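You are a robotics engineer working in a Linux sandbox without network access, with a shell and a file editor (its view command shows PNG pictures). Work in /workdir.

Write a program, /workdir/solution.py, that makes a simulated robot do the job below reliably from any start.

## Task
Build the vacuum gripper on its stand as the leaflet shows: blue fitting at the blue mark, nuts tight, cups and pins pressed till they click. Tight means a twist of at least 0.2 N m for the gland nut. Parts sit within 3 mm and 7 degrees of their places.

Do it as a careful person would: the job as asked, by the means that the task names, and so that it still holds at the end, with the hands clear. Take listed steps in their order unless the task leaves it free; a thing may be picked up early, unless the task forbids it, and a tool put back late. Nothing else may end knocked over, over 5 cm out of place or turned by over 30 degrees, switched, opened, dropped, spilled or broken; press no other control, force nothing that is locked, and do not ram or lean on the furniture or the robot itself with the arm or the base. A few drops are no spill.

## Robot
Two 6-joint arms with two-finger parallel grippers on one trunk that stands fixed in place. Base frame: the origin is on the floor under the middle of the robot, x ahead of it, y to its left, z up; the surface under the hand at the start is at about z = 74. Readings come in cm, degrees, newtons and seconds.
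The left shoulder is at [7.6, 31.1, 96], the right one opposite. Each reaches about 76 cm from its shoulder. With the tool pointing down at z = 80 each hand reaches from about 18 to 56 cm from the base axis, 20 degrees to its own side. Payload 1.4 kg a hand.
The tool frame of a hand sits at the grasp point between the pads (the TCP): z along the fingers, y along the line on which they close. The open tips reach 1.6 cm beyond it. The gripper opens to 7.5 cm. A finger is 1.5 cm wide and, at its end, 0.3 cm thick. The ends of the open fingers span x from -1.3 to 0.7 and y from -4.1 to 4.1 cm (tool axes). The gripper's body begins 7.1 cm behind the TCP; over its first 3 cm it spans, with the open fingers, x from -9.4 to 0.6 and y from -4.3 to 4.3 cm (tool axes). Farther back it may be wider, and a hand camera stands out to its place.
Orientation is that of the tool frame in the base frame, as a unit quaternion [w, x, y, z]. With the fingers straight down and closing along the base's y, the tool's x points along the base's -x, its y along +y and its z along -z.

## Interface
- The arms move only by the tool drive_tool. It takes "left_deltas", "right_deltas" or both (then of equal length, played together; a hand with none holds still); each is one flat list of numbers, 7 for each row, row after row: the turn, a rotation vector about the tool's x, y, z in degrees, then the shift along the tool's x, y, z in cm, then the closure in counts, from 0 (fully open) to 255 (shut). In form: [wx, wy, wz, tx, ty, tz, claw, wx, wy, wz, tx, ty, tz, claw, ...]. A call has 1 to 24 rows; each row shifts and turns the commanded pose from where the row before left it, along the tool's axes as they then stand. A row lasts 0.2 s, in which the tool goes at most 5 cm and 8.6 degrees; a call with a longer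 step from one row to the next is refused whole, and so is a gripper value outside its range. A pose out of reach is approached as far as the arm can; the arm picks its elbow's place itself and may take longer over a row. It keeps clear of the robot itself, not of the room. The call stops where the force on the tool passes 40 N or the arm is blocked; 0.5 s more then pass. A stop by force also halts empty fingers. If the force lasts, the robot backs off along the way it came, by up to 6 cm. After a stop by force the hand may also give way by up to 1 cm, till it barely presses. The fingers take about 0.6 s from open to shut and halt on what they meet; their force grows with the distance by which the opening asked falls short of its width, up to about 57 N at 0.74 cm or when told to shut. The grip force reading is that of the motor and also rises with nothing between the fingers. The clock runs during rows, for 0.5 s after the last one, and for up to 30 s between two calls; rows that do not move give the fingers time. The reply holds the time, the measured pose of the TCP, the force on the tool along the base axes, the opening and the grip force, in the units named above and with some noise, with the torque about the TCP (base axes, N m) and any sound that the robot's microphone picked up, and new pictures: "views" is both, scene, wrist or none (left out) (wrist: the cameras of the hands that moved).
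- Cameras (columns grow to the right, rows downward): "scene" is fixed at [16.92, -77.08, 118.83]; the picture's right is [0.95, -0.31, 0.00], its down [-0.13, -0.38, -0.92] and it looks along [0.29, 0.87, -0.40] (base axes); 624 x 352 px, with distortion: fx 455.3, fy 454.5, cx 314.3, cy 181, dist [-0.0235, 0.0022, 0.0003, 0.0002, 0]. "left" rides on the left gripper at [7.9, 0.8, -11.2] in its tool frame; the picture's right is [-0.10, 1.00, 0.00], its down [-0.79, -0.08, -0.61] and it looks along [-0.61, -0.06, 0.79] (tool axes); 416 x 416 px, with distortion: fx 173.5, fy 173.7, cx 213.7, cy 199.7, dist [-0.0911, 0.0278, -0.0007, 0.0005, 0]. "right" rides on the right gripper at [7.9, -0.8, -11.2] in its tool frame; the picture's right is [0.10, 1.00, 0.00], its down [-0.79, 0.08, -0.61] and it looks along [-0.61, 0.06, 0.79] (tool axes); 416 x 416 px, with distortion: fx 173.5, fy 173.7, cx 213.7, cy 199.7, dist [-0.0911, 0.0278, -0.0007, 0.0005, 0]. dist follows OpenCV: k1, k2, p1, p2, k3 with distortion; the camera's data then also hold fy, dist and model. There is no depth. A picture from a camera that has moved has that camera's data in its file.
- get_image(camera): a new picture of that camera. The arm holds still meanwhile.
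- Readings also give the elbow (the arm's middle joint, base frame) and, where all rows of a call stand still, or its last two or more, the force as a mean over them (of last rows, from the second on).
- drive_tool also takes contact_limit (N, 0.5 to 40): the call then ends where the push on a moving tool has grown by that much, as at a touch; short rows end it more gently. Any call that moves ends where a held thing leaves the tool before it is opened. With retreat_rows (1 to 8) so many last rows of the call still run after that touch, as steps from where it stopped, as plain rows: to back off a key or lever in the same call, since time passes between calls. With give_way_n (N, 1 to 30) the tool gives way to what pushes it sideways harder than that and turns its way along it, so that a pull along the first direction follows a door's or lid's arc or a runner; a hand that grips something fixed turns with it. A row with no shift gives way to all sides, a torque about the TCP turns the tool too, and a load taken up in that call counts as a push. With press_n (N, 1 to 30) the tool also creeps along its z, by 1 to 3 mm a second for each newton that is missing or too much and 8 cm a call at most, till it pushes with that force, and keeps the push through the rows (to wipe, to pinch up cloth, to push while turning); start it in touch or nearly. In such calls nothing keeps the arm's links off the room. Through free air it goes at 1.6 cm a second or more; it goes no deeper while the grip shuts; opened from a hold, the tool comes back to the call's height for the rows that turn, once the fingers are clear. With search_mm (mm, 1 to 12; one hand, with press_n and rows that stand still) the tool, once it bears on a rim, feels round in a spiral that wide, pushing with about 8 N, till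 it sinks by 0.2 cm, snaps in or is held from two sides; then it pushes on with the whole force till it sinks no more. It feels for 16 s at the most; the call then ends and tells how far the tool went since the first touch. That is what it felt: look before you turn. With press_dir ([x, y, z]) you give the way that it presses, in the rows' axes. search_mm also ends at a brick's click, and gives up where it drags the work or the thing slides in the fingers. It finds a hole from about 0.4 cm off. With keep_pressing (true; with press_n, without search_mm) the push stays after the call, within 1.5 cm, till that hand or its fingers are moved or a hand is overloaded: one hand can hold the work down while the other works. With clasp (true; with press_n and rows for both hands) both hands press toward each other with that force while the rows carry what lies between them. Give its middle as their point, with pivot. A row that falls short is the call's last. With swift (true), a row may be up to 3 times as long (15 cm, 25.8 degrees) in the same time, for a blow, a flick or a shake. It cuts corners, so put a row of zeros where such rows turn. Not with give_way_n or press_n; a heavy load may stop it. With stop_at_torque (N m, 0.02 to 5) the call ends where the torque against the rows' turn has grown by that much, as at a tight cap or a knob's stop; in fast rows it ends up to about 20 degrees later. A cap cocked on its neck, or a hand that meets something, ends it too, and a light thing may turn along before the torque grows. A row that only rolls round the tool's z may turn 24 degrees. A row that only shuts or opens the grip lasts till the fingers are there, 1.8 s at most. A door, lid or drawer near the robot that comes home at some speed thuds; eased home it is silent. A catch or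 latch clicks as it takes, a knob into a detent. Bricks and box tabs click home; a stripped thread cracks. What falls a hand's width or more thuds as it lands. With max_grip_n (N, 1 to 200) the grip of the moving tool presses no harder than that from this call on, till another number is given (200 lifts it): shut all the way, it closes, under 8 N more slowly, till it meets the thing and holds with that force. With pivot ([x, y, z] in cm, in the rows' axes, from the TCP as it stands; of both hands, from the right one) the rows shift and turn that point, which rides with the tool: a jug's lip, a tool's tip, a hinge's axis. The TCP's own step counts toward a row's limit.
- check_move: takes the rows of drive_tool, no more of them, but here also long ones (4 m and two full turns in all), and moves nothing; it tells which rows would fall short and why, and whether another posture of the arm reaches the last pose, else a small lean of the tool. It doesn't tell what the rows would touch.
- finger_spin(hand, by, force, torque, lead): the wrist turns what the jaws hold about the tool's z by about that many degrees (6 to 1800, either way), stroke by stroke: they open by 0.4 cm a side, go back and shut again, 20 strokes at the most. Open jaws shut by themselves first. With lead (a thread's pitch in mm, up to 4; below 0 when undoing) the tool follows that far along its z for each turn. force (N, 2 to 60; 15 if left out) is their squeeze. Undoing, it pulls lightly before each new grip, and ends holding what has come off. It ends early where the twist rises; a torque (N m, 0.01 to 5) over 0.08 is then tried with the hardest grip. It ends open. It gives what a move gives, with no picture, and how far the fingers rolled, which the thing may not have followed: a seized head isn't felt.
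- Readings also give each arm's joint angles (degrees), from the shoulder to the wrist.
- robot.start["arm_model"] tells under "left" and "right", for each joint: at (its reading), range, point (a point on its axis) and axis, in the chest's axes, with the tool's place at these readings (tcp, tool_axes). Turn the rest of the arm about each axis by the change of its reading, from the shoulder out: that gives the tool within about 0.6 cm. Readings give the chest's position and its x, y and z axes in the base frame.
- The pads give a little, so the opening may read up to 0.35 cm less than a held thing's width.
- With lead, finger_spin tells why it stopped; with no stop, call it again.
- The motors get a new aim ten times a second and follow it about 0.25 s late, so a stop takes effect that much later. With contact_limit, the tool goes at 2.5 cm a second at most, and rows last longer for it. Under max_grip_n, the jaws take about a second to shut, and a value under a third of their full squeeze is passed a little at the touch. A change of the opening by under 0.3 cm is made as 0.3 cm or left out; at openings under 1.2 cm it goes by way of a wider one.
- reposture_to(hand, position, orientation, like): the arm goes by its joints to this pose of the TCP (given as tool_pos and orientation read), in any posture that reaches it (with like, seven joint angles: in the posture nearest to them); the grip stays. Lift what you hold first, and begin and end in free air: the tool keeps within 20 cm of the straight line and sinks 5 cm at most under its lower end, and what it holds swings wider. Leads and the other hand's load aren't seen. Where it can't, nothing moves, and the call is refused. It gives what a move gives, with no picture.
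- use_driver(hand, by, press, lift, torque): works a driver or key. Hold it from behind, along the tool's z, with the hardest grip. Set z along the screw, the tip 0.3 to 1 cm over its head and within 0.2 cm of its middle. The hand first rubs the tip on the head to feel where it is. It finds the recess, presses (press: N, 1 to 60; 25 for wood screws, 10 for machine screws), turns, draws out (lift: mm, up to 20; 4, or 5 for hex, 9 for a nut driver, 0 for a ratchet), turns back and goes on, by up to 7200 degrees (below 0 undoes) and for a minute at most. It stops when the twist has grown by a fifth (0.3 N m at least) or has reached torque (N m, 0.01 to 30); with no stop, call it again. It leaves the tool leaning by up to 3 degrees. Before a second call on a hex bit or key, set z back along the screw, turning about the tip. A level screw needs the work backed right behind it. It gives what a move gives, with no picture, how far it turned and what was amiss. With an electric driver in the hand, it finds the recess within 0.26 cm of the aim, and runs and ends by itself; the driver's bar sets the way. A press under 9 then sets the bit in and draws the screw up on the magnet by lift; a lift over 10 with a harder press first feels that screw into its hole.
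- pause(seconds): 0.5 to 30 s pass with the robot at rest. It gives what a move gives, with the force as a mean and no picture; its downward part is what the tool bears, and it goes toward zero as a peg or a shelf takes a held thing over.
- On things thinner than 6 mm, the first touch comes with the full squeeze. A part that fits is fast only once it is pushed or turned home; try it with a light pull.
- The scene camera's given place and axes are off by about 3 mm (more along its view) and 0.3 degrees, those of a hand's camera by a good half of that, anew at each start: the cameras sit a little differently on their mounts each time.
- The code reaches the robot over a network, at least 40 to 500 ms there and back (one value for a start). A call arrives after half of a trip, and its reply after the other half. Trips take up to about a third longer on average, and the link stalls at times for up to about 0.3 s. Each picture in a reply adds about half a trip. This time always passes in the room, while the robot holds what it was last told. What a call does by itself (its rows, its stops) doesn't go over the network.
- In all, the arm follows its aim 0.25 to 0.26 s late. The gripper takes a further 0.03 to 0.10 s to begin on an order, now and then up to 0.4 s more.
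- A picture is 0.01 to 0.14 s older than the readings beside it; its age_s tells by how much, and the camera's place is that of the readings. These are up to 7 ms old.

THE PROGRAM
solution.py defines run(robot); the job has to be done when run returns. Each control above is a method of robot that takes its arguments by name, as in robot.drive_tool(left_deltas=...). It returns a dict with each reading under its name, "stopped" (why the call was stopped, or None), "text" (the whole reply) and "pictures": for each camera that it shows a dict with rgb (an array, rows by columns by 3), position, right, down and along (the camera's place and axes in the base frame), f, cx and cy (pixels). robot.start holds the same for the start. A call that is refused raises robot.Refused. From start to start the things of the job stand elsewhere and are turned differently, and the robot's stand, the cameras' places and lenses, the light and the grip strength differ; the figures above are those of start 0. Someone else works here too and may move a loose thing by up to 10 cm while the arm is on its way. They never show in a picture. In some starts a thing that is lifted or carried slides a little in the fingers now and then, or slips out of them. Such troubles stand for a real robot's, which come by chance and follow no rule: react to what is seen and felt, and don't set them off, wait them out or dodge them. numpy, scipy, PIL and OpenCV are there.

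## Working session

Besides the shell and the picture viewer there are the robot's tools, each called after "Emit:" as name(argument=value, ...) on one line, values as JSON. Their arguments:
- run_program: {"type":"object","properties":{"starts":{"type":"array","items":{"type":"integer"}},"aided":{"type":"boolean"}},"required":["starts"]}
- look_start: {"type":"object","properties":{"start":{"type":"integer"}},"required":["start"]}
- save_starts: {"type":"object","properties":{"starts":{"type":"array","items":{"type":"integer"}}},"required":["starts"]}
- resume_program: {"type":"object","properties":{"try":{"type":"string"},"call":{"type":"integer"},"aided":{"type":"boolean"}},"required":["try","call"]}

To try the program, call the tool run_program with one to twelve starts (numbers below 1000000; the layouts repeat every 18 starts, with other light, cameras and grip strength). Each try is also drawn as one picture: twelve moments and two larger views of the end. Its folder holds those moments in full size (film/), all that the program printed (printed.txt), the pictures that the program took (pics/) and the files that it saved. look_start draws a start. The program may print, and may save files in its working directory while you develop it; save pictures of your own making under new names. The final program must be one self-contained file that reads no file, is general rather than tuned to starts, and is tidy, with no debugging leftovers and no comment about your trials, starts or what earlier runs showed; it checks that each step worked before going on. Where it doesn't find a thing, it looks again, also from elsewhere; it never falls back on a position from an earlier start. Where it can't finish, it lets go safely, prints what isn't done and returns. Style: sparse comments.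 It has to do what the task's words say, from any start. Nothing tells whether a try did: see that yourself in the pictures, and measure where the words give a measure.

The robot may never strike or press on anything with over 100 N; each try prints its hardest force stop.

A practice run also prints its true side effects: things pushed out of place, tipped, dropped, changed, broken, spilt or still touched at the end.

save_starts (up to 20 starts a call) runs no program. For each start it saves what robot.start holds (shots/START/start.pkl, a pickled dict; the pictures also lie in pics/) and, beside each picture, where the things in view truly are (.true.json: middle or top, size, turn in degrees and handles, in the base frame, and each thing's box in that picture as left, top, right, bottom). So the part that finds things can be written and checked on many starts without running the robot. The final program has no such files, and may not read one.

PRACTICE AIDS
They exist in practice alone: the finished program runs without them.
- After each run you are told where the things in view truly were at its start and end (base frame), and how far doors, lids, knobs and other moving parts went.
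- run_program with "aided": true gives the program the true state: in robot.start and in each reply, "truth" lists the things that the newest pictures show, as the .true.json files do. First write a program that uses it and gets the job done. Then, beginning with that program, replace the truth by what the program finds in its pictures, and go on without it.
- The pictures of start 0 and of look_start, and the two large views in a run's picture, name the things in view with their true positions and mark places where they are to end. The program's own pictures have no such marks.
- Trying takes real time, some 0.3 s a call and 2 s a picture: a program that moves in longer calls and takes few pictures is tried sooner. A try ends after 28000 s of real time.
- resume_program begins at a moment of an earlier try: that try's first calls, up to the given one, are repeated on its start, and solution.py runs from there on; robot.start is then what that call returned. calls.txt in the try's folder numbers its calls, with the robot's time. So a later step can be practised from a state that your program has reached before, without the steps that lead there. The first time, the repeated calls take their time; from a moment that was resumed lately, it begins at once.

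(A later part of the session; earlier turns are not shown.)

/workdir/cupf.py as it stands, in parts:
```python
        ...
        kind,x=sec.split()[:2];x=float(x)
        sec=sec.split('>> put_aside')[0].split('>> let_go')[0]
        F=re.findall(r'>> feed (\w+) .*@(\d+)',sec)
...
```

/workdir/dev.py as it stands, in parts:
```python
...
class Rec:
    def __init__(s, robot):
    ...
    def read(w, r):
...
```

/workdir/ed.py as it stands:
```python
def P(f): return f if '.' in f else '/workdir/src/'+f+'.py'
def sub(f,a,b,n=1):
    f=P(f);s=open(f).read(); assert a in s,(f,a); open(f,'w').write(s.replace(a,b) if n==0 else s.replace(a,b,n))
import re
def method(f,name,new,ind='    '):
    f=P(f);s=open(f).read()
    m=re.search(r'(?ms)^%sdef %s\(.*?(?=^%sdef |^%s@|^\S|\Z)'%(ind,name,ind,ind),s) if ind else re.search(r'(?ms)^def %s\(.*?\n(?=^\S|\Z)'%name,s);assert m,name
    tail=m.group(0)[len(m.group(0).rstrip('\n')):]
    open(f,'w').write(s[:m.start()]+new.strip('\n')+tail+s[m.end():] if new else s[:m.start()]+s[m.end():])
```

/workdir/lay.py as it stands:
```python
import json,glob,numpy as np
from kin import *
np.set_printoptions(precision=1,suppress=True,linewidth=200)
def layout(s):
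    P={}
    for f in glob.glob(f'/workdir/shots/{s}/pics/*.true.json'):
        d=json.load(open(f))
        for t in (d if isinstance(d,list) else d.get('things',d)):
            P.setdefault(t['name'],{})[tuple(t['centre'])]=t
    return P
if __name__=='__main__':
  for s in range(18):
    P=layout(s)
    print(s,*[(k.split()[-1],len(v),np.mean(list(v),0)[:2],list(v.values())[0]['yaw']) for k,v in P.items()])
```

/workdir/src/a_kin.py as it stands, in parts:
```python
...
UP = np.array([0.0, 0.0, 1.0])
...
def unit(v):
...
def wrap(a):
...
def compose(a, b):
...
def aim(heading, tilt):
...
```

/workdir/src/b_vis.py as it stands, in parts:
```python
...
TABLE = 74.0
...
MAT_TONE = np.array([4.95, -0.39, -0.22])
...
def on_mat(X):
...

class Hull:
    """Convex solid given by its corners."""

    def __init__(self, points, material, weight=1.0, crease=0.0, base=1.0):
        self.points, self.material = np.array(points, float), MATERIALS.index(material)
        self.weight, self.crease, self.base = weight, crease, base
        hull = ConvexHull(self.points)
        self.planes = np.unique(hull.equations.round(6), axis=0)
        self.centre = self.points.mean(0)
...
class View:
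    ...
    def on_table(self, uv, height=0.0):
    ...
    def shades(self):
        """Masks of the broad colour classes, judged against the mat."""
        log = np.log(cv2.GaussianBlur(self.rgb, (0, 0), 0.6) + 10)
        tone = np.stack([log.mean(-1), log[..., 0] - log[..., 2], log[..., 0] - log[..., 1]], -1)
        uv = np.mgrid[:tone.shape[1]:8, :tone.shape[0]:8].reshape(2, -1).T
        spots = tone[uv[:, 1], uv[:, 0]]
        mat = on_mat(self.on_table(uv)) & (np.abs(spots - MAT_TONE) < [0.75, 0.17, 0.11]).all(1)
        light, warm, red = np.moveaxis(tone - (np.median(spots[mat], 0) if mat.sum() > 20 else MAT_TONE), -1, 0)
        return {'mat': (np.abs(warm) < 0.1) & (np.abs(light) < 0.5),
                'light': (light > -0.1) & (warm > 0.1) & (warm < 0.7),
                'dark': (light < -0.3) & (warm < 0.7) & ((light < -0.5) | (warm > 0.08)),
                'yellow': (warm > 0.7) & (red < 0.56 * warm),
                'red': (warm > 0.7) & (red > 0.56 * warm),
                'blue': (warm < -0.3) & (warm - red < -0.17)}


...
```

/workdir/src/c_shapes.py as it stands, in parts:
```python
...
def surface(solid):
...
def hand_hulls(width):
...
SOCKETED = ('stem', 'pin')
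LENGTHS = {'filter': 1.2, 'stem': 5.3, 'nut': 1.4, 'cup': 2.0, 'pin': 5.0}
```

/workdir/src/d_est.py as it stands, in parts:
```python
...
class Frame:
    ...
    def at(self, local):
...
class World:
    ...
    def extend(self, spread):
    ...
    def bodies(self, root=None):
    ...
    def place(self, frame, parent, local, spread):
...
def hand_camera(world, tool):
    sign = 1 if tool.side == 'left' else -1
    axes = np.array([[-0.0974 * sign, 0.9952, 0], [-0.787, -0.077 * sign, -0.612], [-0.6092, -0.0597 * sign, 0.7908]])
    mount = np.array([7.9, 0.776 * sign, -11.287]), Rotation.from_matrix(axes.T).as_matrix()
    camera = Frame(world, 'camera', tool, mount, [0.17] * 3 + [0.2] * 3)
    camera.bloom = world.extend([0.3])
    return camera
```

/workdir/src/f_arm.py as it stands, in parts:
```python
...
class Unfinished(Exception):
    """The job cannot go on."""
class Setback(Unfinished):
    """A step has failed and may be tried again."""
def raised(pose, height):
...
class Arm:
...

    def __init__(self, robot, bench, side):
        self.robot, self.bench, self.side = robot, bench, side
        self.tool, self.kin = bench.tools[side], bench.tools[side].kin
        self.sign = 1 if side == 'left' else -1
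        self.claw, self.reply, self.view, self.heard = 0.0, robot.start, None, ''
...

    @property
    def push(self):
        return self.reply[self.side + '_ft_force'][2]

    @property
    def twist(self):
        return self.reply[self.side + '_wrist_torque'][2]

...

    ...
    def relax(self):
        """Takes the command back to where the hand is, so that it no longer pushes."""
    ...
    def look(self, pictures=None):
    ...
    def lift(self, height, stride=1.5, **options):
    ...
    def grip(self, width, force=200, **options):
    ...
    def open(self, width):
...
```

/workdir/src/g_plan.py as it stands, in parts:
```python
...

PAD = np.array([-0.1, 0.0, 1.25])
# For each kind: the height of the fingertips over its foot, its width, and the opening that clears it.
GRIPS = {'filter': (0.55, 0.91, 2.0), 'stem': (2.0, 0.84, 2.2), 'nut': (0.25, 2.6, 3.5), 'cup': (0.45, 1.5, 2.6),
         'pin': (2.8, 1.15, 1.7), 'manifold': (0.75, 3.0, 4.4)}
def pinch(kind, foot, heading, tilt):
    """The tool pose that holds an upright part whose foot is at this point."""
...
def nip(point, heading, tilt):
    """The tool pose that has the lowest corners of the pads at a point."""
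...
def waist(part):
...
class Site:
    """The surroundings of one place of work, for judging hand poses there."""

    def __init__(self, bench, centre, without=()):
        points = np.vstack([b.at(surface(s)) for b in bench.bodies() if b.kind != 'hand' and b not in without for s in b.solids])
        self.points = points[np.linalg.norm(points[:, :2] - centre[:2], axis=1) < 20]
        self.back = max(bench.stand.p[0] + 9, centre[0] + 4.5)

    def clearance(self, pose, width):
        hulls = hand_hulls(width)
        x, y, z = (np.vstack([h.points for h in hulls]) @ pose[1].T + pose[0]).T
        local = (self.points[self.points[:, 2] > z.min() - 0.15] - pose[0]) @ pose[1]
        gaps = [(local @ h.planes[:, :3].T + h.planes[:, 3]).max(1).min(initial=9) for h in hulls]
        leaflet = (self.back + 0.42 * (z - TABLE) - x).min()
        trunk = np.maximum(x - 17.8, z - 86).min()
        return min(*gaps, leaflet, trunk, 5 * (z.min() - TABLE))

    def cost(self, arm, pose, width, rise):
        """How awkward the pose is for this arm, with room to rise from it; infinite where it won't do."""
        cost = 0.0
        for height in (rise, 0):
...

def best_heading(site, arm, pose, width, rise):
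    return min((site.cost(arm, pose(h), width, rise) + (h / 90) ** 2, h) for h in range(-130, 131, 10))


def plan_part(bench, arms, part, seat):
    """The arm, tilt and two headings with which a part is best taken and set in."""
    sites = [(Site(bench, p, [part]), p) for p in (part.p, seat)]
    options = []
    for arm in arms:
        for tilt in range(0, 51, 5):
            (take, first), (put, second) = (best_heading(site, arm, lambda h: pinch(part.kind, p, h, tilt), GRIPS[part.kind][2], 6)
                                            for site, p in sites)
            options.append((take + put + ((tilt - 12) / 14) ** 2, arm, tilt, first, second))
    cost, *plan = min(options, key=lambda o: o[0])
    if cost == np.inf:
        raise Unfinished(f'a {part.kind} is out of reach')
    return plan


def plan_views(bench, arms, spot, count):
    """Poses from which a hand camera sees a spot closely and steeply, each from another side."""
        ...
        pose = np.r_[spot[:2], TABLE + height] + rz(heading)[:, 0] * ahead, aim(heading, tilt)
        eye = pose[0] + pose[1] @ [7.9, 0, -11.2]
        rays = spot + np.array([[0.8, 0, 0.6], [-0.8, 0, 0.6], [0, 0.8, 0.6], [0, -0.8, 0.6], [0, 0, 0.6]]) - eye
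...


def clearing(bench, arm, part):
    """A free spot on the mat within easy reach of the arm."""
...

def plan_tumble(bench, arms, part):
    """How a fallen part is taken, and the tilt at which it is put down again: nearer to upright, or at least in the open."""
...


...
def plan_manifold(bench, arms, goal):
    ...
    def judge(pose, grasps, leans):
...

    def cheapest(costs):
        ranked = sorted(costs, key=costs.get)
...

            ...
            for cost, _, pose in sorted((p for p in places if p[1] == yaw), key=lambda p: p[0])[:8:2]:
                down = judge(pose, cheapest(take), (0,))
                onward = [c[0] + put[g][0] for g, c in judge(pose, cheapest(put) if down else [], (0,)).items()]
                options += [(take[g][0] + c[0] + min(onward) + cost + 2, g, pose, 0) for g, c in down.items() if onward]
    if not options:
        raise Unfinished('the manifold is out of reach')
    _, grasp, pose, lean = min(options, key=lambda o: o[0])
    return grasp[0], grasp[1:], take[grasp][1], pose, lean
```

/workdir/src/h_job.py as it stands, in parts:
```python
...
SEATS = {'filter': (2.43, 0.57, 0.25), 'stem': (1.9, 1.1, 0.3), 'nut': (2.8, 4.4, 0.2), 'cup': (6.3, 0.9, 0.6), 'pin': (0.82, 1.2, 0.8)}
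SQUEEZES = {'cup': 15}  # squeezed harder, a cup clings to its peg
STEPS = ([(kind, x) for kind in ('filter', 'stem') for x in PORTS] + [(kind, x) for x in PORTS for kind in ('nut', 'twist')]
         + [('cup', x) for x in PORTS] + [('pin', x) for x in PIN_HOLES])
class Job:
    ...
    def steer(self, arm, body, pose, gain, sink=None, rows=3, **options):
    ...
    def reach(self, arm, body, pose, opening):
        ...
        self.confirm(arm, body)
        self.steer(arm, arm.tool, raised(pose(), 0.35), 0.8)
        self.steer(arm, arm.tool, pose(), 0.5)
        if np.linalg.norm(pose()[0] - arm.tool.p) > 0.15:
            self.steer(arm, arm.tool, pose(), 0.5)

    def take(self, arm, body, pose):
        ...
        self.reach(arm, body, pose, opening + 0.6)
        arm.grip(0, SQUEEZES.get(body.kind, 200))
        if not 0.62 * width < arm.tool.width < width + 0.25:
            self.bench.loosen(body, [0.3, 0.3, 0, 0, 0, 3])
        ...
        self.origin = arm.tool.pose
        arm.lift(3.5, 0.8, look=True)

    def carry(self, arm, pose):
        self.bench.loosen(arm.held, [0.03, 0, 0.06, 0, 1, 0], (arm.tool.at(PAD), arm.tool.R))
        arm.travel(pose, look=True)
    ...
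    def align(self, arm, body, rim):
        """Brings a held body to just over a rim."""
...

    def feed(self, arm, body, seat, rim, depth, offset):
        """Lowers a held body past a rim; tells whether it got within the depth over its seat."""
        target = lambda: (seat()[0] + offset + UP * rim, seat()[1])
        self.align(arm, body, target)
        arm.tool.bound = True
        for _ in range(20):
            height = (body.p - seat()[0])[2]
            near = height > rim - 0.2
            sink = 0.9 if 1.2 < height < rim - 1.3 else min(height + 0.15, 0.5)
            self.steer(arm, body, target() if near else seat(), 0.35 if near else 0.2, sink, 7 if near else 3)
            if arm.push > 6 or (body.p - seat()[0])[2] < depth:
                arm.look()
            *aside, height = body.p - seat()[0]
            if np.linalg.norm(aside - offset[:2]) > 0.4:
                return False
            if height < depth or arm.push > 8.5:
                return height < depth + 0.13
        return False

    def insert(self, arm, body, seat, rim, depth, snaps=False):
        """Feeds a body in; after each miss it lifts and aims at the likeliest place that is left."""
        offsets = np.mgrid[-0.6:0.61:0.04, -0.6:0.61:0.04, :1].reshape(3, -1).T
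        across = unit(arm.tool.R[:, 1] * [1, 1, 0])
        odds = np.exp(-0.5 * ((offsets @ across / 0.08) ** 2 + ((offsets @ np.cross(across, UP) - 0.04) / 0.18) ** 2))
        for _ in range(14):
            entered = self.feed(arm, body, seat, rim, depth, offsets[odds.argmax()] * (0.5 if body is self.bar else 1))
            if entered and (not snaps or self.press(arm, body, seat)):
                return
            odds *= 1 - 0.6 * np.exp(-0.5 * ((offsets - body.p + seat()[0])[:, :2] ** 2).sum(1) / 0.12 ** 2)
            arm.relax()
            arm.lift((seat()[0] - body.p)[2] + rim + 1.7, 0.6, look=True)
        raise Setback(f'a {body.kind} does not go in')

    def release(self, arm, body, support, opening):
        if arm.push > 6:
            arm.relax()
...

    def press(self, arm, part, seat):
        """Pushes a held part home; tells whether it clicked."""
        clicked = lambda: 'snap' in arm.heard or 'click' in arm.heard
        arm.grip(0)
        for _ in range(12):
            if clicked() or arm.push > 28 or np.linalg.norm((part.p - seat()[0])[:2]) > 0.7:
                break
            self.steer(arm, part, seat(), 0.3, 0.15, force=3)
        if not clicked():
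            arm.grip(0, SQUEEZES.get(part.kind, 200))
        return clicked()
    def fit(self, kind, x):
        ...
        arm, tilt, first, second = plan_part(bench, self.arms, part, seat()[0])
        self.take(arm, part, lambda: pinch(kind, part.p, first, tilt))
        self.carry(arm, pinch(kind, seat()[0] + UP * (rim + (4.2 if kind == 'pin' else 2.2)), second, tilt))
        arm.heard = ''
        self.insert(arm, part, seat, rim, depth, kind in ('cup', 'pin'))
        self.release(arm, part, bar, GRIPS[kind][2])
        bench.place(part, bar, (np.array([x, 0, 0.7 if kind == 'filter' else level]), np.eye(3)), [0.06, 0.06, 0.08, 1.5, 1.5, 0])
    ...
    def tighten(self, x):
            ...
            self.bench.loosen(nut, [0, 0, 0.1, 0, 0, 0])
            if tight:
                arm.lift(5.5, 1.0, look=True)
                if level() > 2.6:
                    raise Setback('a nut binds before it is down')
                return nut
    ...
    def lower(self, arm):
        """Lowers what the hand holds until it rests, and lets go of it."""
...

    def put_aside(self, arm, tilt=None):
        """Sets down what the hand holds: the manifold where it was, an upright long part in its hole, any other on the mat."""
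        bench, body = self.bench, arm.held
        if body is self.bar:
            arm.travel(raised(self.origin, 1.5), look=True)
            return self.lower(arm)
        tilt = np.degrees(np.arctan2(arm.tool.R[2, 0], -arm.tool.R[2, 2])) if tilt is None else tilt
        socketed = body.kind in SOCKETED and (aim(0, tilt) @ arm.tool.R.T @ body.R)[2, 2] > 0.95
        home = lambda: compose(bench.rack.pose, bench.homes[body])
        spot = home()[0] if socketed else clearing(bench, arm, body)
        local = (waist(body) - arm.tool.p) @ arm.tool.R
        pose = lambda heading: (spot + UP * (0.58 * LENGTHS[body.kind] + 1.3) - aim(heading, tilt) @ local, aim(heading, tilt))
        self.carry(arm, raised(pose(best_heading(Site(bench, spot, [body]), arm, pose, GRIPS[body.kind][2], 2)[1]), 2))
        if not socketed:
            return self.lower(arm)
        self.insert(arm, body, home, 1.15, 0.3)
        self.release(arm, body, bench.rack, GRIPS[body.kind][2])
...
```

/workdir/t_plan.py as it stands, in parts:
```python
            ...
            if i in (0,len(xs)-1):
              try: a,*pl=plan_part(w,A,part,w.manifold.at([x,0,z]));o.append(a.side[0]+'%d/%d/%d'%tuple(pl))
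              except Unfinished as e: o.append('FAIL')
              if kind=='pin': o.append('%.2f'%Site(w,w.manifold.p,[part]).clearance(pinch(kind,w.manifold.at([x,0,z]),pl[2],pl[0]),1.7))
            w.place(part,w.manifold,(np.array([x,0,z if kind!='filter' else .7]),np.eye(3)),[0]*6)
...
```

```bash
cd /workdir && export OMP_NUM_THREADS=1; cat > e1.py <<'E'
from ed import *
sub('b_vis','''        spots = tone[uv[:, 1], uv[:, 0]]
        mat = on_mat(self.on_table(uv)) & (np.abs(spots - MAT_TONE) < [0.75, 0.17, 0.11]).all(1)
        light, warm, red = np.moveaxis(tone - (np.median(spots[mat], 0) if mat.sum() > 20 else MAT_TONE), -1, 0)
''','''        spots = tone[uv[:, 1], uv[:, 0]][on_mat(self.on_table(uv))]
        if self.camera.mat is None:
            self.camera.mat = mat_tone(spots)
        spots = spots[(np.abs(spots - self.camera.mat) < [0.75, 0.15, 0.1]).all(1)]
        light, warm, red = np.moveaxis(tone - (np.median(spots, 0) if len(spots) > 20 else self.camera.mat), -1, 0)
''')
sub('b_vis','''class Hull:''','''def mat_tone(spots):
    """The bluest of the common tones in an overview of the bench."""
    spots = np.vstack([MAT_TONE, spots[(np.abs(spots - MAT_TONE) < [0.9, 0.55, 0.35]).all(1)]])
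    alike = (np.abs(spots[:, None] - spots) < [0.3, 0.05, 0.04]).all(2)
    common = alike.sum(1) > 0.6 * alike.sum(1).max()
    return np.median(spots[alike[np.where(common, spots[:, 1], np.inf).argmin()]], 0)


class Hull:''')
sub('d_est',"    camera.bloom = world.extend([0.3])","    camera.bloom, camera.mat = world.extend([0.3]), None")
# planning
method('g_plan','clearance','''
    def clearance(self, pose, width):
        """The least gap between the hand and its surroundings, or between the camera's line of sight and the trunk."""
        hulls = hand_hulls(width) + (hand_hulls(self.shut)[:6] if self.shut else [])
        x, y, z = (np.vstack([h.points for h in hulls]) @ pose[1].T + pose[0]).T
        local = (self.points[self.points[:, 2] > z.min() - 0.15] - pose[0]) @ pose[1]
        gaps = [(local @ h.planes[:, :3].T + h.planes[:, 3]).max(1).min(initial=9) for h in hulls]
        leaflet = (self.back + 0.42 * (z - TABLE) - x).min()
        sight = np.linspace(EYE, PAD, 15) @ pose[1].T + pose[0]
        trunk = np.maximum(np.r_[x, sight[:, 0]] - 17.8, np.r_[z, sight[:, 2]] - 86).min()
        return min(*gaps, leaflet, trunk, 5 * (z.min() - TABLE))
''')
sub('g_plan','''    def __init__(self, bench, centre, without=()):
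        points = np.vstack([b.at(surface(s)) for b in bench.bodies() if b.kind != 'hand' and b not in without for s in b.solids])
''','''    def __init__(self, bench, centre, work=None):
        points = np.vstack([b.at(surface(s)) for b in bench.large + bench.parts if b is not work for s in b.solids])
        self.shut = work and GRIPS[work.kind][1]
''')
import re
for f in ('g_plan','h_job'):
    s=open(P(f)).read();s=re.sub(r'(Site\(bench, [^,]+, )\[(\w+)\]\)',r'\1\2)',s);open(P(f),'w').write(s)
sub('g_plan',"PAD = np.array([-0.1, 0.0, 1.25])","PAD, EYE = np.array([-0.1, 0.0, 1.25]), np.array([7.9, 0.0, -11.2])")
sub('g_plan',"pose[1] @ [7.9, 0, -11.2]","pose[1] @ EYE")
method('g_plan','plan_part','''
def plan_part(bench, arms, part, seat):
    """The arm, tilt and two headings with which a part is best taken and set in; no second heading: by way of the mat."""
    direct, detours, easiest = [], [], np.inf
    for arm in arms:
        sites = [(Site(bench, p, part), p) for p in (part.p, seat, clearing(bench, arm, part))]
        for tilt in range(-30, 51, 5):
            (take, first), (put, second), (aside, _) = (
                best_heading(site, arm, lambda h: pinch(part.kind, p, h, tilt), GRIPS[part.kind][2], 6) for site, p in sites)
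            put += ((tilt - 12) / 14) ** 2
            easiest = min(easiest, put)
            direct.append((take + put, arm, tilt, first, second))
            detours.append((take + aside + (tilt / 30) ** 2 + (50 if part in bench.last_seen else 3), arm, tilt, first, None))
    detours = [] if part.kind in SOCKETED else [(cost + easiest, *plan) for cost, *plan in detours]
    return cheapest(direct + detours, f'a {part.kind} is out of reach')
''',ind='')
sub('g_plan','''def best_heading(''','''def cheapest(options, complaint):
    cost, *plan = min(options, key=lambda option: option[0], default=[np.inf])
    if cost == np.inf:
        raise Unfinished(complaint)
    return plan


def best_heading(''')
method('g_plan','plan_tumble','''
def plan_aside(bench, arm, tilt):
    """The pose over the place where a held part is put down, and whether that place is its hole in the rack."""
    part = arm.held
    axis, centre = part.R[:, 2] @ arm.tool.R, (waist(part) - arm.tool.p) @ arm.tool.R
    upright = (aim(0, tilt) @ axis)[2]
    socketed = part.kind in SOCKETED and upright > 0.95
    spot = compose(bench.rack.pose, bench.homes[part])[0] if socketed else clearing(bench, arm, part)
    site, handy, options = Site(bench, spot, part), np.array([-0.4, 0.9 * arm.sign, 0]) * (abs(upright) < 0.5), []
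    for heading in range(-130, 131, 10):
        R = aim(heading, tilt)
        pose = spot + UP * (0.58 * LENGTHS[part.kind] + 1.3) - R @ centre, R
        cost = min(site.cost(arm, pose, GRIPS[part.kind][2], 2), 99) + (heading / 90) ** 2 - 5 * handy @ R @ axis
        options.append((cost, raised(pose, 2), socketed))
    return cheapest(options, 'there is no room on the mat')


def plan_tumble(bench, arms, part):
    """How a fallen part is taken, and the tilt at which it is put down again: nearer to upright, or at least in the open."""
    axis, width, site = part.R[:, 2], GRIPS[part.kind][2], Site(bench, part.p, part)
    lean = lambda v: np.degrees(np.arccos(np.clip(abs(v[2]) if part.kind == 'filter' else v[2], -1, 1)))
    bearing = np.degrees(np.arctan2(axis[1], axis[0]))
    headings = range(-120, 121, 30) if lean(axis) > 135 else (bearing, wrap(bearing + 180))
    allowed = 6 if part.kind in SOCKETED else 41 if part.kind == 'nut' and lean(axis) < 135 else 21
    tilts, options = range(-45, 61, 5), []
    for arm in arms:
        foot = compose(bench.rack.pose, bench.homes[part])[0] if part.kind in SOCKETED else clearing(bench, arm, part)
        there, point = Site(bench, foot, part), foot + UP * (0.58 * LENGTHS[part.kind] + 0.3)
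        put = {tilt: best_heading(there, arm, lambda h: nip(point, h, tilt), width, 4)[0] for tilt in tilts}
        for heading, first in product(headings, tilts):
            pose = nip(waist(part), heading, first)
            take = site.cost(arm, pose, width + 0.6, 4) + 200 * max(0.5 - site.clearance(pose, width + 0.6), 0)
            options.append((take + 30 + abs(first) / 2, arm, heading, first, first))
            for second in tilts:
                short = 90 - lean(axis) + lean(aim(0, second) @ pose[1].T @ axis)
                if short < allowed:
                    options.append((take + put[second] + (short / 7) ** 2, arm, heading, first, second))
    return cheapest(options, f'a fallen {part.kind} is out of reach')
''',ind='')
sub('g_plan','''    cost, *plan = min(options, key=lambda o: o[0])
    if cost == np.inf:
        raise Unfinished('a nut cannot be turned')
    return plan
''','''    return cheapest(options, 'a nut cannot be turned')
''')
sub('g_plan','    def cheapest(costs):','    def shortlist(costs):')
sub('g_plan','judge(pose, cheapest(take)','judge(pose, shortlist(take)')
sub('g_plan','judge(pose, cheapest(put)','judge(pose, shortlist(put)')
sub('g_plan','''    if not options:
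        raise Unfinished('the manifold is out of reach')
    _, grasp, pose, lean = min(options, key=lambda o: o[0])
''','''    grasp, pose, lean = cheapest(options, 'the manifold is out of reach')
''')
# job
sub('h_job','''SQUEEZES = {'cup': 15}  # squeezed harder, a cup clings to its peg
''','''LEADS = {'filter': 0.04, 'nut': -0.04, 'cup': -0.08}  # how far ahead of its seat a part is aimed at first
''')
sub('h_job','''        arm.grip(0, SQUEEZES.get(body.kind, 200))
        if not 0.62''','''        arm.grip(0, 15 if body.kind == 'cup' else 200)  # squeezed harder, a cup clings to its peg
        if not 0.62''')
sub('h_job','''        arm.lift(3.5, 0.8, look=True)
''','''        arm.lift(3.5, 0.8, look=True)
        if body.kind == 'cup':
            arm.grip(0)
''')
sub('h_job','''        self.steer(arm, arm.tool, raised(pose(), 0.35), 0.8)
        self.steer(arm, arm.tool, pose(), 0.5)
        if np.linalg.norm(pose()[0] - arm.tool.p) > 0.15:
            self.steer(arm, arm.tool, pose(), 0.5)
''','''        for height, gain, slack in ((0.35, 0.8, 0), (0, 0.5, 0), (0, 0.5, 0.15)):
            if arm.push > 10 and (arm.tool.p - pose()[0])[2] > 0.5:
                raise Setback(f'something is in the way of a {body.kind}')
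            if arm.push <= 10 and np.linalg.norm(arm.tool.p - pose()[0]) > slack:
                self.steer(arm, arm.tool, raised(pose(), height), gain)
''')
method('h_job','feed','''
    def feed(self, arm, body, seat, rim, depth, offset):
        """Lowers a held body past a rim; tells whether it got within the depth over its seat, and the way that it went."""
        target = lambda: (seat()[0] + offset + UP * rim, seat()[1])
        self.align(arm, body, target)
        arm.tool.bound, trail = True, [body.p - seat()[0]]
        for _ in range(20):
            height = trail[-1][2]
            near = height > rim - 0.2
            sink = 0.9 if 1.2 < height < rim - 1.3 else min(height + 0.15, 0.5)
            self.steer(arm, body, target() if near else seat(), 0.35 if near else 0.2, sink, 7 if near else 3)
            if arm.push > 6 or (body.p - seat()[0])[2] < depth:
                arm.look()
            trail.append(body.p - seat()[0])
            if min(np.linalg.norm((trail[-1] - centre)[:2]) for centre in (offset, 0)) > 0.4:
                break
            if trail[-1][2] < depth or arm.push > 8.5:
                return trail[-1][2] < depth + 0.13, trail
        return False, trail
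''')
method('h_job','insert','''
    def insert(self, arm, body, seat, rim, depth, snaps=False):
        """Feeds a body in; after each miss it lifts and aims at the likeliest place that is left."""
        offsets = np.mgrid[-0.6:0.61:0.04, -0.6:0.61:0.04, :1].reshape(3, -1).T
        across = unit(arm.tool.R[:, 1] * [1, 1, 0])
        ahead = offsets @ np.cross(across, UP) - LEADS.get(body.kind, 0)
        odds = np.exp(-0.5 * ((offsets @ across / 0.08) ** 2 + (ahead / 0.18) ** 2))
        for _ in range(12):
            entered, trail = self.feed(arm, body, seat, rim, depth, offsets[odds.argmax()] * (0.5 if body is self.bar else 1))
            if entered and (not snaps or self.press(arm, body, seat)):
                return
            odds *= 1 - 0.6 * np.exp(-0.5 * ((offsets[:, None] - trail)[..., :2] ** 2).sum(2).min(1) / 0.12 ** 2)
            arm.relax()
            arm.lift((seat()[0] - body.p)[2] + rim + 1.7, 0.6, look=True)
        raise Setback(f'a {body.kind} does not go in')
''')
method('h_job','press','''
    def press(self, arm, part, seat):
        """Pushes a held part home; tells whether it clicked."""
        for _ in range(13):
            *aside, height = part.p - seat()[0]
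            if arm.clicked or arm.push > 28 or np.linalg.norm(aside) > 0.7 or height < -0.5:
                break
            self.steer(arm, part, seat(), 0.3, 0.15, force=3)
        return arm.clicked
''')
sub('h_job',"if entered and (not snaps or self.press(arm, body, seat)):","if (snaps and arm.clicked) or (entered and (not snaps or self.press(arm, body, seat))):")
sub('f_arm','''    @property
    def held(self):''','''    @property
    def clicked(self):
        return 'snap' in self.heard or 'click' in self.heard

    @property
    def held(self):''')
sub('h_job','''        self.take(arm, part, lambda: pinch(kind, part.p, first, tilt))
''','''        self.take(arm, part, lambda: pinch(kind, part.p, first, tilt))
        if second is None:
            self.put_aside(arm, tilt)
            raise Setback(f'a {kind} needs another grasp')
''')
sub('h_job','''            if tight:
                arm.lift(5.5, 1.0, look=True)
                if level() > 2.6:''','''            if tight:
                before = level()
                arm.lift(5.5, 1.0, look=True)
                if min(before, level()) > 2.6:''')
method('h_job','put_aside','''
    def put_aside(self, arm, tilt=None):
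        """Sets down what the hand holds: the manifold where it was, an upright long part in its hole, any other on the mat."""
        bench, body = self.bench, arm.held
        if body is self.bar:
            pose, socketed = raised(self.origin, 1.5), False
        else:
            pose, socketed = plan_aside(bench, arm, np.degrees(np.arctan2(*-self.origin[1][2, ::2])) if tilt is None else tilt)
        self.carry(arm, pose)
        if not socketed:
            return self.lower(arm)
        self.insert(arm, body, lambda: compose(bench.rack.pose, bench.homes[body]), 1.15, 0.3)
        self.release(arm, body, bench.rack, GRIPS[body.kind][2])
        bench.place(body, bench.rack, bench.homes[body], [0.05, 0.05, 0.02, 1.5, 1.5, 0])
        arm.lift(5, 1.0)
''')
E
python e1.py; python build.py; grep -n 'Site(' src/*.py | cut -c1-140; cat t_plan.py
```

```text
1761 lines
src/g_plan.py:79:        sites = [(Site(bench, p, part), p) for p in (part.p, seat, clearing(bench, arm, part))]
src/g_plan.py:93:    site, options, chosen = Site(bench, spot), [], []
src/g_plan.py:124:    site, handy, options = Site(bench, spot, part), np.array([-0.4, 0.9 * arm.sign, 0]) * (abs(upright) < 0.5), []
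src/g_plan.py:135:    axis, width, site = part.R[:, 2], GRIPS[part.kind][2], Site(bench, part.p, part)
src/g_plan.py:143:        there, point = Site(bench, foot, part), foot + UP * (0.58 * LENGTHS[part.kind] + 0.3)
src/g_plan.py:158:    site, options = Site(bench, nut.p, nut), []
src/g_plan.py:179:        site, costs = Site(bench, pose[0], bar), {}
import sys,time;sys.path.insert(0,'src')
from g_plan import *
import geo
from lay import layout
np.set_printoptions(precision=1,suppress=True,linewidth=200)
ST={0:(46.8,2.5),1:(41.9,2.5),2:(41.8,7.5),3:(46.8,-2.5),4:(41.8,7.5),5:(41.8,2.5),7:(41.8,-2.5),9:(46.8,7.5),10:(51.8,2.5),11:(46.8,-2.5),12:(46.8,-2.5),14:(56.8,7.5),15:(51.8,12.5),16:(51.8,12.5),17:(41.8,-7.5)}
class Rb:pass
def make(s):
    P=layout(s);rb=Rb();rb.start=geo.start(s);w=Bench(rb.start);A=[Arm(rb,w,k) for k in w.tools]
    def put(b,n,yy):
        y=list(P[n].values())[0]['yaw'];w.place(b,None,(np.r_[np.mean(list(P[n]),0)[:2],74]-rz(y)@[0,yy,0],rz(y)),[0]*6)
    put(w.manifold,'gripper manifold',-.85);put(w.rack,'cup stem',4.5);put(w.board,'gland nut',-2.8);w.place(w.stand,None,(np.r_[ST[s],74],rz(-90)),[0]*6)
    return w,A
if __name__=='__main__':
  for s in map(int,sys.argv[1:]):
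    w,A=make(s);goal=raised(w.stand.pose,BED);t=time.time();o=[s]
    for i in range(3):
        try: a,g,l,pose,l2=plan_manifold(w,A,goal)
        except Unfinished as e: o.append(e);break
        o+=[a.side[0],g,l,l2];w.place(w.manifold,None,pose,[0]*6)
        if pose is goal: break
        o+=['via',pose[0][:2],round(rotvec(pose[1])[2])]
    o.append('%.1fs |'%(time.time()-t));t=time.time();w.place(w.manifold,None,goal,[0]*6)
    for kind,z,xs in (('filter',2.5,PORTS),('stem',1.9,PORTS),('nut',2.2,PORTS),('cup',6.2,PORTS),('pin',.82,PIN_HOLES)):
        o.append(kind)
        for i,(part,x) in enumerate(zip([p for p in w.parts if p.kind==kind],xs)):
            if i in (0,len(xs)-1):
              try: a,*pl=plan_part(w,A,part,w.manifold.at([x,0,z]));o.append(a.side[0]+'%d/%d/%d'%tuple(pl))
              except Unfinished as e: o.append('FAIL')
              if kind=='pin': o.append('%.2f'%Site(w,w.manifold.p,[part]).clearance(pinch(kind,w.manifold.at([x,0,z]),pl[2],pl[0]),1.7))
            w.place(part,w.manifold,(np.array([x,0,z if kind!='filter' else .7]),np.eye(3)),[0]*6)
    print(*o,'%.1fs'%((time.time()-t)/10),flush=True)
```

```bash
cd /workdir && ls && wc -l src/*.py && cat t_plan.py && cat build.py
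```

```text
armerr.pkl
armerr.py
armfit.py
ba.py
ba0.pkl
ba1.pkl
ba2.py
build.py
c.sh
cmdlog.py
colstat.py
cup2.py
cupf.py
cuppick.py
cupw.py
dev.py
devlog.py
dv.py
dv2.py
e1.py
ed.py
ends.py
errs.py
ev.sh
exp_arm.py
exp_c.py
exp_id.py
exp_survey.py
feeds.py
fing.py
geo.py
joint.pkl
kin.py
lay.py
lib0.py
mont.py
multi.sh
o1.txt
o2.txt
old
ov.py
pecks.py
pics
runs
s.sh
sec.sh
shapes0.py
shots
show.py
slides.py
solution.py
src
start0
t10.py
t11.py
t2.py
t3.py
t4.py
t5.py
t6.py
t7.py
t8.py
t9.py
t_est.py
t_filt.py
t_plan.py
t_s.py
t_tone.py
tilts.py
tipped.py
v
vis.py
x_cup.py
x_drop.py
  132 src/a_kin.py
  240 src/b_vis.py
   79 src/c_shapes.py
  252 src/d_est.py
  202 src/e_find.py
  169 src/f_arm.py
  211 src/g_plan.py
  384 src/h_job.py
 1669 total
import sys,time;sys.path.insert(0,'src')
from g_plan import *
import geo
from lay import layout
np.set_printoptions(precision=1,suppress=True,linewidth=200)
ST={0:(46.8,2.5),1:(41.9,2.5),2:(41.8,7.5),3:(46.8,-2.5),4:(41.8,7.5),5:(41.8,2.5),7:(41.8,-2.5),9:(46.8,7.5),10:(51.8,2.5),11:(46.8,-2.5),12:(46.8,-2.5),14:(56.8,7.5),15:(51.8,12.5),16:(51.8,12.5),17:(41.8,-7.5)}
class Rb:pass
def make(s):
    P=layout(s);rb=Rb();rb.start=geo.start(s);w=Bench(rb.start);A=[Arm(rb,w,k) for k in w.tools]
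    def put(b,n,yy):
        y=list(P[n].values())[0]['yaw'];w.place(b,None,(np.r_[np.mean(list(P[n]),0)[:2],74]-rz(y)@[0,yy,0],rz(y)),[0]*6)
    put(w.manifold,'gripper manifold',-.85);put(w.rack,'cup stem',4.5);put(w.board,'gland nut',-2.8);w.place(w.stand,None,(np.r_[ST[s],74],rz(-90)),[0]*6)
    return w,A
if __name__=='__main__':
  for s in map(int,sys.argv[1:]):
    w,A=make(s);goal=raised(w.stand.pose,BED);t=time.time();o=[s]
    for i in range(3):
        try: a,g,l,pose,l2=plan_manifold(w,A,goal)
        except Unfinished as e: o.append(e);break
        o+=[a.side[0],g,l,l2];w.place(w.manifold,None,pose,[0]*6)
        if pose is goal: break
        o+=['via',pose[0][:2],round(rotvec(pose[1])[2])]
    o.append('%.1fs |'%(time.time()-t));t=time.time();w.place(w.manifold,None,goal,[0]*6)
    for kind,z,xs in (('filter',2.5,PORTS),('stem',1.9,PORTS),('nut',2.2,PORTS),('cup',6.2,PORTS),('pin',.82,PIN_HOLES)):
        o.append(kind)
        for i,(part,x) in enumerate(zip([p for p in w.parts if p.kind==kind],xs)):
            if i in (0,len(xs)-1):
              try: a,*pl=plan_part(w,A,part,w.manifold.at([x,0,z]));o.append(a.side[0]+'%d/%d/%d'%tuple(pl))
              except Unfinished as e: o.append('FAIL')
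              if kind=='pin': o.append('%.2f'%Site(w,w.manifold.p,[part]).clearance(pinch(kind,w.manifold.at([x,0,z]),pl[2],pl[0]),1.7))
            w.place(part,w.manifold,(np.array([x,0,z if kind!='filter' else .7]),np.eye(3)),[0]*6)
    print(*o,'%.1fs'%((time.time()-t)/10),flush=True)
import sys,glob,re,pickle,zlib,base64
parts=[re.sub(r'^from [a-z]_\w+ import \*\n+','',open(f).read()).rstrip() for f in sorted(glob.glob('/workdir/src/[a-z]_*.py'))]
s='\n\n\n'.join(parts)+'\n'
if 'final' not in sys.argv:
    c=''
    if len(sys.argv)>2 and sys.argv[2].isdigit(): c=base64.b64encode(zlib.compress(pickle.dumps(pickle.load(open(f'/workdir/runs/{sys.argv[1]}/snaps.pkl','rb'))[1][int(sys.argv[2])]))).decode()
    s+=open('/workdir/dev.py').read()+'CHECK = %r\n'%c+__import__('os').environ.get('X','')+'\n'
open('/workdir/solution.py','w').write(s);compile(s,'solution.py','exec');print(s.count('\n'),'lines')
```

```bash
cd /workdir && cat src/g_plan.py
```

```text
from f_arm import *

PAD, EYE = np.array([-0.1, 0.0, 1.25]), np.array([7.9, 0.0, -11.2])
# For each kind: the height of the fingertips over its foot, its width, and the opening that clears it.
GRIPS = {'filter': (0.55, 0.91, 2.0), 'stem': (2.0, 0.84, 2.2), 'nut': (0.25, 2.6, 3.5), 'cup': (0.45, 1.5, 2.6),
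         'pin': (2.8, 1.15, 1.7), 'manifold': (0.75, 3.0, 4.4)}


def pinch(kind, foot, heading, tilt):
    """The tool pose that holds an upright part whose foot is at this point."""
    R = aim(heading, tilt)
    corner = min((R @ (np.array([x, 0, 1.6]) - PAD))[2] for x in (0.6, -0.7))
    return foot + UP * (GRIPS[kind][0] - corner) - R @ PAD, R


def nip(point, heading, tilt):
    """The tool pose that has the lowest corners of the pads at a point."""
    R = aim(heading, tilt)
    return point - R @ [np.clip(tilt / 60, -0.35, 0.35) - 0.05, 0, 1.35], R


def waist(part):
    return part.at(UP * 0.58 * LENGTHS[part.kind]) - UP * 0.15 * (part.kind == 'nut')


def lowest(bodies):
    return min(b.at(surface(s) if isinstance(s, Cone) else s.points)[:, 2].min() for b in bodies for s in b.solids)


class Site:
    """The surroundings of one place of work, for judging hand poses there."""

    def __init__(self, bench, centre, work=None):
        points = np.vstack([b.at(surface(s)) for b in bench.large + bench.parts if b is not work for s in b.solids])
        self.shut = work and GRIPS[work.kind][1]
        self.points = points[np.linalg.norm(points[:, :2] - centre[:2], axis=1) < 20]
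        self.back = max(bench.stand.p[0] + 9, centre[0] + 4.5)

    def clearance(self, pose, width):
        """The least gap between the hand and its surroundings, or between the camera's line of sight and the trunk."""
        hulls = hand_hulls(width) + (hand_hulls(self.shut)[:6] if self.shut else [])
        x, y, z = (np.vstack([h.points for h in hulls]) @ pose[1].T + pose[0]).T
        local = (self.points[self.points[:, 2] > z.min() - 0.15] - pose[0]) @ pose[1]
        gaps = [(local @ h.planes[:, :3].T + h.planes[:, 3]).max(1).min(initial=9) for h in hulls]
        leaflet = (self.back + 0.42 * (z - TABLE) - x).min()
        sight = np.linspace(EYE, PAD, 15) @ pose[1].T + pose[0]
        trunk = np.maximum(np.r_[x, sight[:, 0]] - 17.8, np.r_[z, sight[:, 2]] - 86).min()
        return min(*gaps, leaflet, trunk, 5 * (z.min() - TABLE))

    def cost(self, arm, pose, width, rise):
        """How awkward the pose is for this arm, with room to rise from it; infinite where it won't do."""
        cost = 0.0
        for height in (rise, 0):
            q = arm.tool.joints_for(raised(pose, height))
            margin = arm.kin.margin(q)
            if margin < 2:
                return np.inf
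            cost += 4 / margin + (35 / (q[2] - arm.kin.zero[2])) ** 2 + (q[5] / 130) ** 2
        cost += sum(np.exp(-np.square((q - failed) / 35).sum()) for failed in arm.setbacks[1:]) * 2
        gap = self.clearance(pose, width)
        return cost + 8 * max(0.6 - gap, 0) ** 2 + 50 * max(0.1 - gap, 0) if gap > -0.3 else np.inf


def cheapest(options, complaint):
    cost, *plan = min(options, key=lambda option: option[0], default=[np.inf])
    if cost == np.inf:
        raise Unfinished(complaint)
    return plan


def best_heading(site, arm, pose, width, rise):
    return min((site.cost(arm, pose(h), width, rise) + (h / 90) ** 2, h) for h in range(-130, 131, 10))


def plan_part(bench, arms, part, seat):
    """The arm, tilt and two headings with which a part is best taken and set in; no second heading: by way of the mat."""
    direct, detours, easiest = [], [], np.inf
    for arm in arms:
        sites = [(Site(bench, p, part), p) for p in (part.p, seat, clearing(bench, arm, part))]
        for tilt in range(-30, 51, 5):
            (take, first), (put, second), (aside, _) = (
                best_heading(site, arm, lambda h: pinch(part.kind, p, h, tilt), GRIPS[part.kind][2], 6) for site, p in sites)
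            put += ((tilt - 12) / 14) ** 2
            easiest = min(easiest, put)
            direct.append((take + put, arm, tilt, first, second))
            detours.append((take + aside + (tilt / 30) ** 2 + (50 if part in bench.last_seen else 3), arm, tilt, first, None))
    detours = [] if part.kind in SOCKETED else [(cost + easiest, *plan) for cost, *plan in detours]
    return cheapest(direct + detours, f'a {part.kind} is out of reach')


def plan_views(bench, arms, spot, count):
    """Poses from which a hand camera sees a spot closely and steeply, each from another side."""
    site, options, chosen = Site(bench, spot), [], []
    for arm, heading, tilt, height, ahead in product(arms, range(-120, 121, 30), (-12, 5, 22), (9, 15), (-1, 5)):
        pose = np.r_[spot[:2], TABLE + height] + rz(heading)[:, 0] * ahead, aim(heading, tilt)
        eye = pose[0] + pose[1] @ EYE
        rays = spot + np.array([[0.8, 0, 0.6], [-0.8, 0, 0.6], [0, 0.8, 0.6], [0, -0.8, 0.6], [0, 0, 0.6]]) - eye
        hidden = cast(bench.large + bench.parts, eye, unit(rays))[0] < np.linalg.norm(rays, axis=1) - 1
        cost = site.cost(arm, pose, 7.5, 0) + 2 * hidden.sum() + height / 3 + np.linalg.norm(rays[4, :2]) / 3
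        if site.clearance(pose, 7.5) > 1.5 and cost < np.inf:
            options.append((cost, unit(rays[4]), arm, pose))
    for _ in range(min(count, len(options))):
        costs = [o[0] + sum(8 * np.exp(-np.square((o[1] - c[1]) / 0.3).sum()) + 4 * (o[2] is not c[2]) for c in chosen) for o in options]
        chosen.append(options.pop(np.argmin(costs)))
    return [option[2:] for option in chosen]


def clearing(bench, arm, part):
    """A free spot on the mat within easy reach of the arm."""
    spots = np.array([(x, y, TABLE) for x in range(26, 46, 2) for y in range(-36, 37, 2)])
    spots = spots[(np.abs(spots[:, 1] - bench.stand.p[1]) < 35) & (spots[:, 0] < bench.stand.p[0])]
    taken = np.vstack([b.at(surface(s))[::3] for b in bench.large + bench.parts if b is not part for s in b.solids])
    gaps = np.array([np.linalg.norm((taken - spot)[:, :2], axis=1).min() for spot in spots])
    return spots[np.argmax(np.minimum(gaps, 9) - np.linalg.norm(spots[:, :2] - [34, 14 * arm.sign], axis=1) / 6)]


def plan_aside(bench, arm, tilt):
    """The pose over the place where a held part is put down, and whether that place is its hole in the rack."""
    part = arm.held
    axis, centre = part.R[:, 2] @ arm.tool.R, (waist(part) - arm.tool.p) @ arm.tool.R
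    upright = (aim(0, tilt) @ axis)[2]
    socketed = part.kind in SOCKETED and upright > 0.95
    spot = compose(bench.rack.pose, bench.homes[part])[0] if socketed else clearing(bench, arm, part)
    site, handy, options = Site(bench, spot, part), np.array([-0.4, 0.9 * arm.sign, 0]) * (abs(upright) < 0.5), []
    for heading in range(-130, 131, 10):
        R = aim(heading, tilt)
        pose = spot + UP * (0.58 * LENGTHS[part.kind] + 1.3) - R @ centre, R
        cost = min(site.cost(arm, pose, GRIPS[part.kind][2], 2), 99) + (heading / 90) ** 2 - 5 * handy @ R @ axis
        options.append((cost, raised(pose, 2), socketed))
    return cheapest(options, 'there is no room on the mat')


def plan_tumble(bench, arms, part):
    """How a fallen part is taken, and the tilt at which it is put down again: nearer to upright, or at least in the open."""
    axis, width, site = part.R[:, 2], GRIPS[part.kind][2], Site(bench, part.p, part)
    lean = lambda v: np.degrees(np.arccos(np.clip(abs(v[2]) if part.kind == 'filter' else v[2], -1, 1)))
    bearing = np.degrees(np.arctan2(axis[1], axis[0]))
    headings = range(-120, 121, 30) if lean(axis) > 135 else (bearing, wrap(bearing + 180))
    allowed = 6 if part.kind in SOCKETED else 41 if part.kind == 'nut' and lean(axis) < 135 else 21
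    tilts, options = range(-45, 61, 5), []
    for arm in arms:
        foot = compose(bench.rack.pose, bench.homes[part])[0] if part.kind in SOCKETED else clearing(bench, arm, part)
        there, point = Site(bench, foot, part), foot + UP * (0.58 * LENGTHS[part.kind] + 0.3)
        put = {tilt: best_heading(there, arm, lambda h: nip(point, h, tilt), width, 4)[0] for tilt in tilts}
        for heading, first in product(headings, tilts):
            pose = nip(waist(part), heading, first)
            take = site.cost(arm, pose, width + 0.6, 4) + 200 * max(0.5 - site.clearance(pose, width + 0.6), 0)
            options.append((take + 30 + abs(first) / 2, arm, heading, first, first))
            for second in tilts:
                short = 90 - lean(axis) + lean(aim(0, second) @ pose[1].T @ axis)
                if short < allowed:
                    options.append((take + put[second] + (short / 7) ** 2, arm, heading, first, second))
    return cheapest(options, f'a fallen {part.kind} is out of reach')


def plan_strokes(bench, arms, nut):
    """The arm, tilt and the two headings between which a nut is best turned."""
    site, options = Site(bench, nut.p, nut), []
    for arm, tilt in product(arms, range(0, 41, 5)):
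        headings = np.arange(-130, 131, 10)
        costs = np.array([site.cost(arm, pinch('nut', nut.p, h, tilt), 3.8, 5) for h in headings])
        for i, j in product(range(len(costs)), repeat=2):
            if 3 <= j - i <= 15:
                options.append((costs[i:j + 1].max() + 60 / (j - i) + (tilt / 10) ** 2, arm, tilt, headings[j], headings[i]))
    return cheapest(options, 'a nut cannot be turned')


def bar_grasp(pose, along, heading, tilt, lean=0):
    R = rot([lean, 0, 0]) @ aim(heading, tilt)
    return compose(pose, (np.array([along, 0, 0.75 + abs(tilt) / 100 + abs(lean) / 30]) - R @ PAD, R))


def plan_manifold(bench, arms, goal):
    """The next carry of the manifold: to the goal, or to a free place from which another grasp gets it there."""
    bar = bench.manifold
    grasps = list(product(arms, (0, -2, 2, -4, 4), (0, 180), (-25, -15, 0, 12, 25, 35)))

    def judge(pose, grasps, leans):
        site, costs = Site(bench, pose[0], bar), {}
        site.back = max(site.back, pose[0][0] + 6)
        for arm, *grasp in grasps:
            options = []
            for lean in leans:
                if not options or min(options)[0] > abs(lean) / 2 + 2:
                    options.append((site.cost(arm, bar_grasp(pose, *grasp, lean), 4.4, 4) + abs(lean) / 2, lean))
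            if min(options)[0] < np.inf:
                costs[(arm, *grasp)] = min(options)[0] + (grasp[0] / 4) ** 2 + ((grasp[2] - 8) / 25) ** 2, min(options)[1]
        return costs

    def shortlist(costs):
        ranked = sorted(costs, key=costs.get)
        return [g for arm, heading in product(arms, (0, 180)) for g in [g for g in ranked if g[::2] == (arm, heading)][:3]]

    take, put = judge(bar.pose, grasps, (0, -5, 5, -10, 10, -15, 15)), judge(goal, grasps, (0, -3, 3, -6, 6, -9, 9))
    options = [(take[g][0] + put[g][0], g, goal, put[g][1]) for g in take if g in put]
    if min([o[0] for o in options], default=99) > 13:
        others = np.vstack([b.at(surface(s)) for b in bench.large[:3] for s in b.solids])
        places = []
        for x, y, yaw in product(range(26, 50, 3), range(-24, 31, 4), range(0, 360, 15)):
            pose = np.array([x, y, TABLE]), rz(yaw)
            extent = 11.2 * abs(pose[1][0, 0]) + 2
            gap = (np.abs((others - pose[0]) @ pose[1] + [0, 0.8, 0])[:, :2] - [11.2, 2.4]).max(1).min()
            if gap > 1.2 and 20.5 + extent < x < bench.stand.p[0] + 6 - extent:
                places.append((abs(x - 34) / 10 + abs(y) / 20 + 1 / gap, yaw, pose))
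        for yaw in range(0, 360, 15):
            for cost, _, pose in sorted((p for p in places if p[1] == yaw), key=lambda p: p[0])[:8:2]:
                down = judge(pose, shortlist(take), (0,))
                onward = [c[0] + put[g][0] for g, c in judge(pose, shortlist(put) if down else [], (0,)).items()]
                options += [(take[g][0] + c[0] + min(onward) + cost + 2, g, pose, 0) for g, c in down.items() if onward]
    grasp, pose, lean = cheapest(options, 'the manifold is out of reach')
    return grasp[0], grasp[1:], take[grasp][1], pose, lean
```

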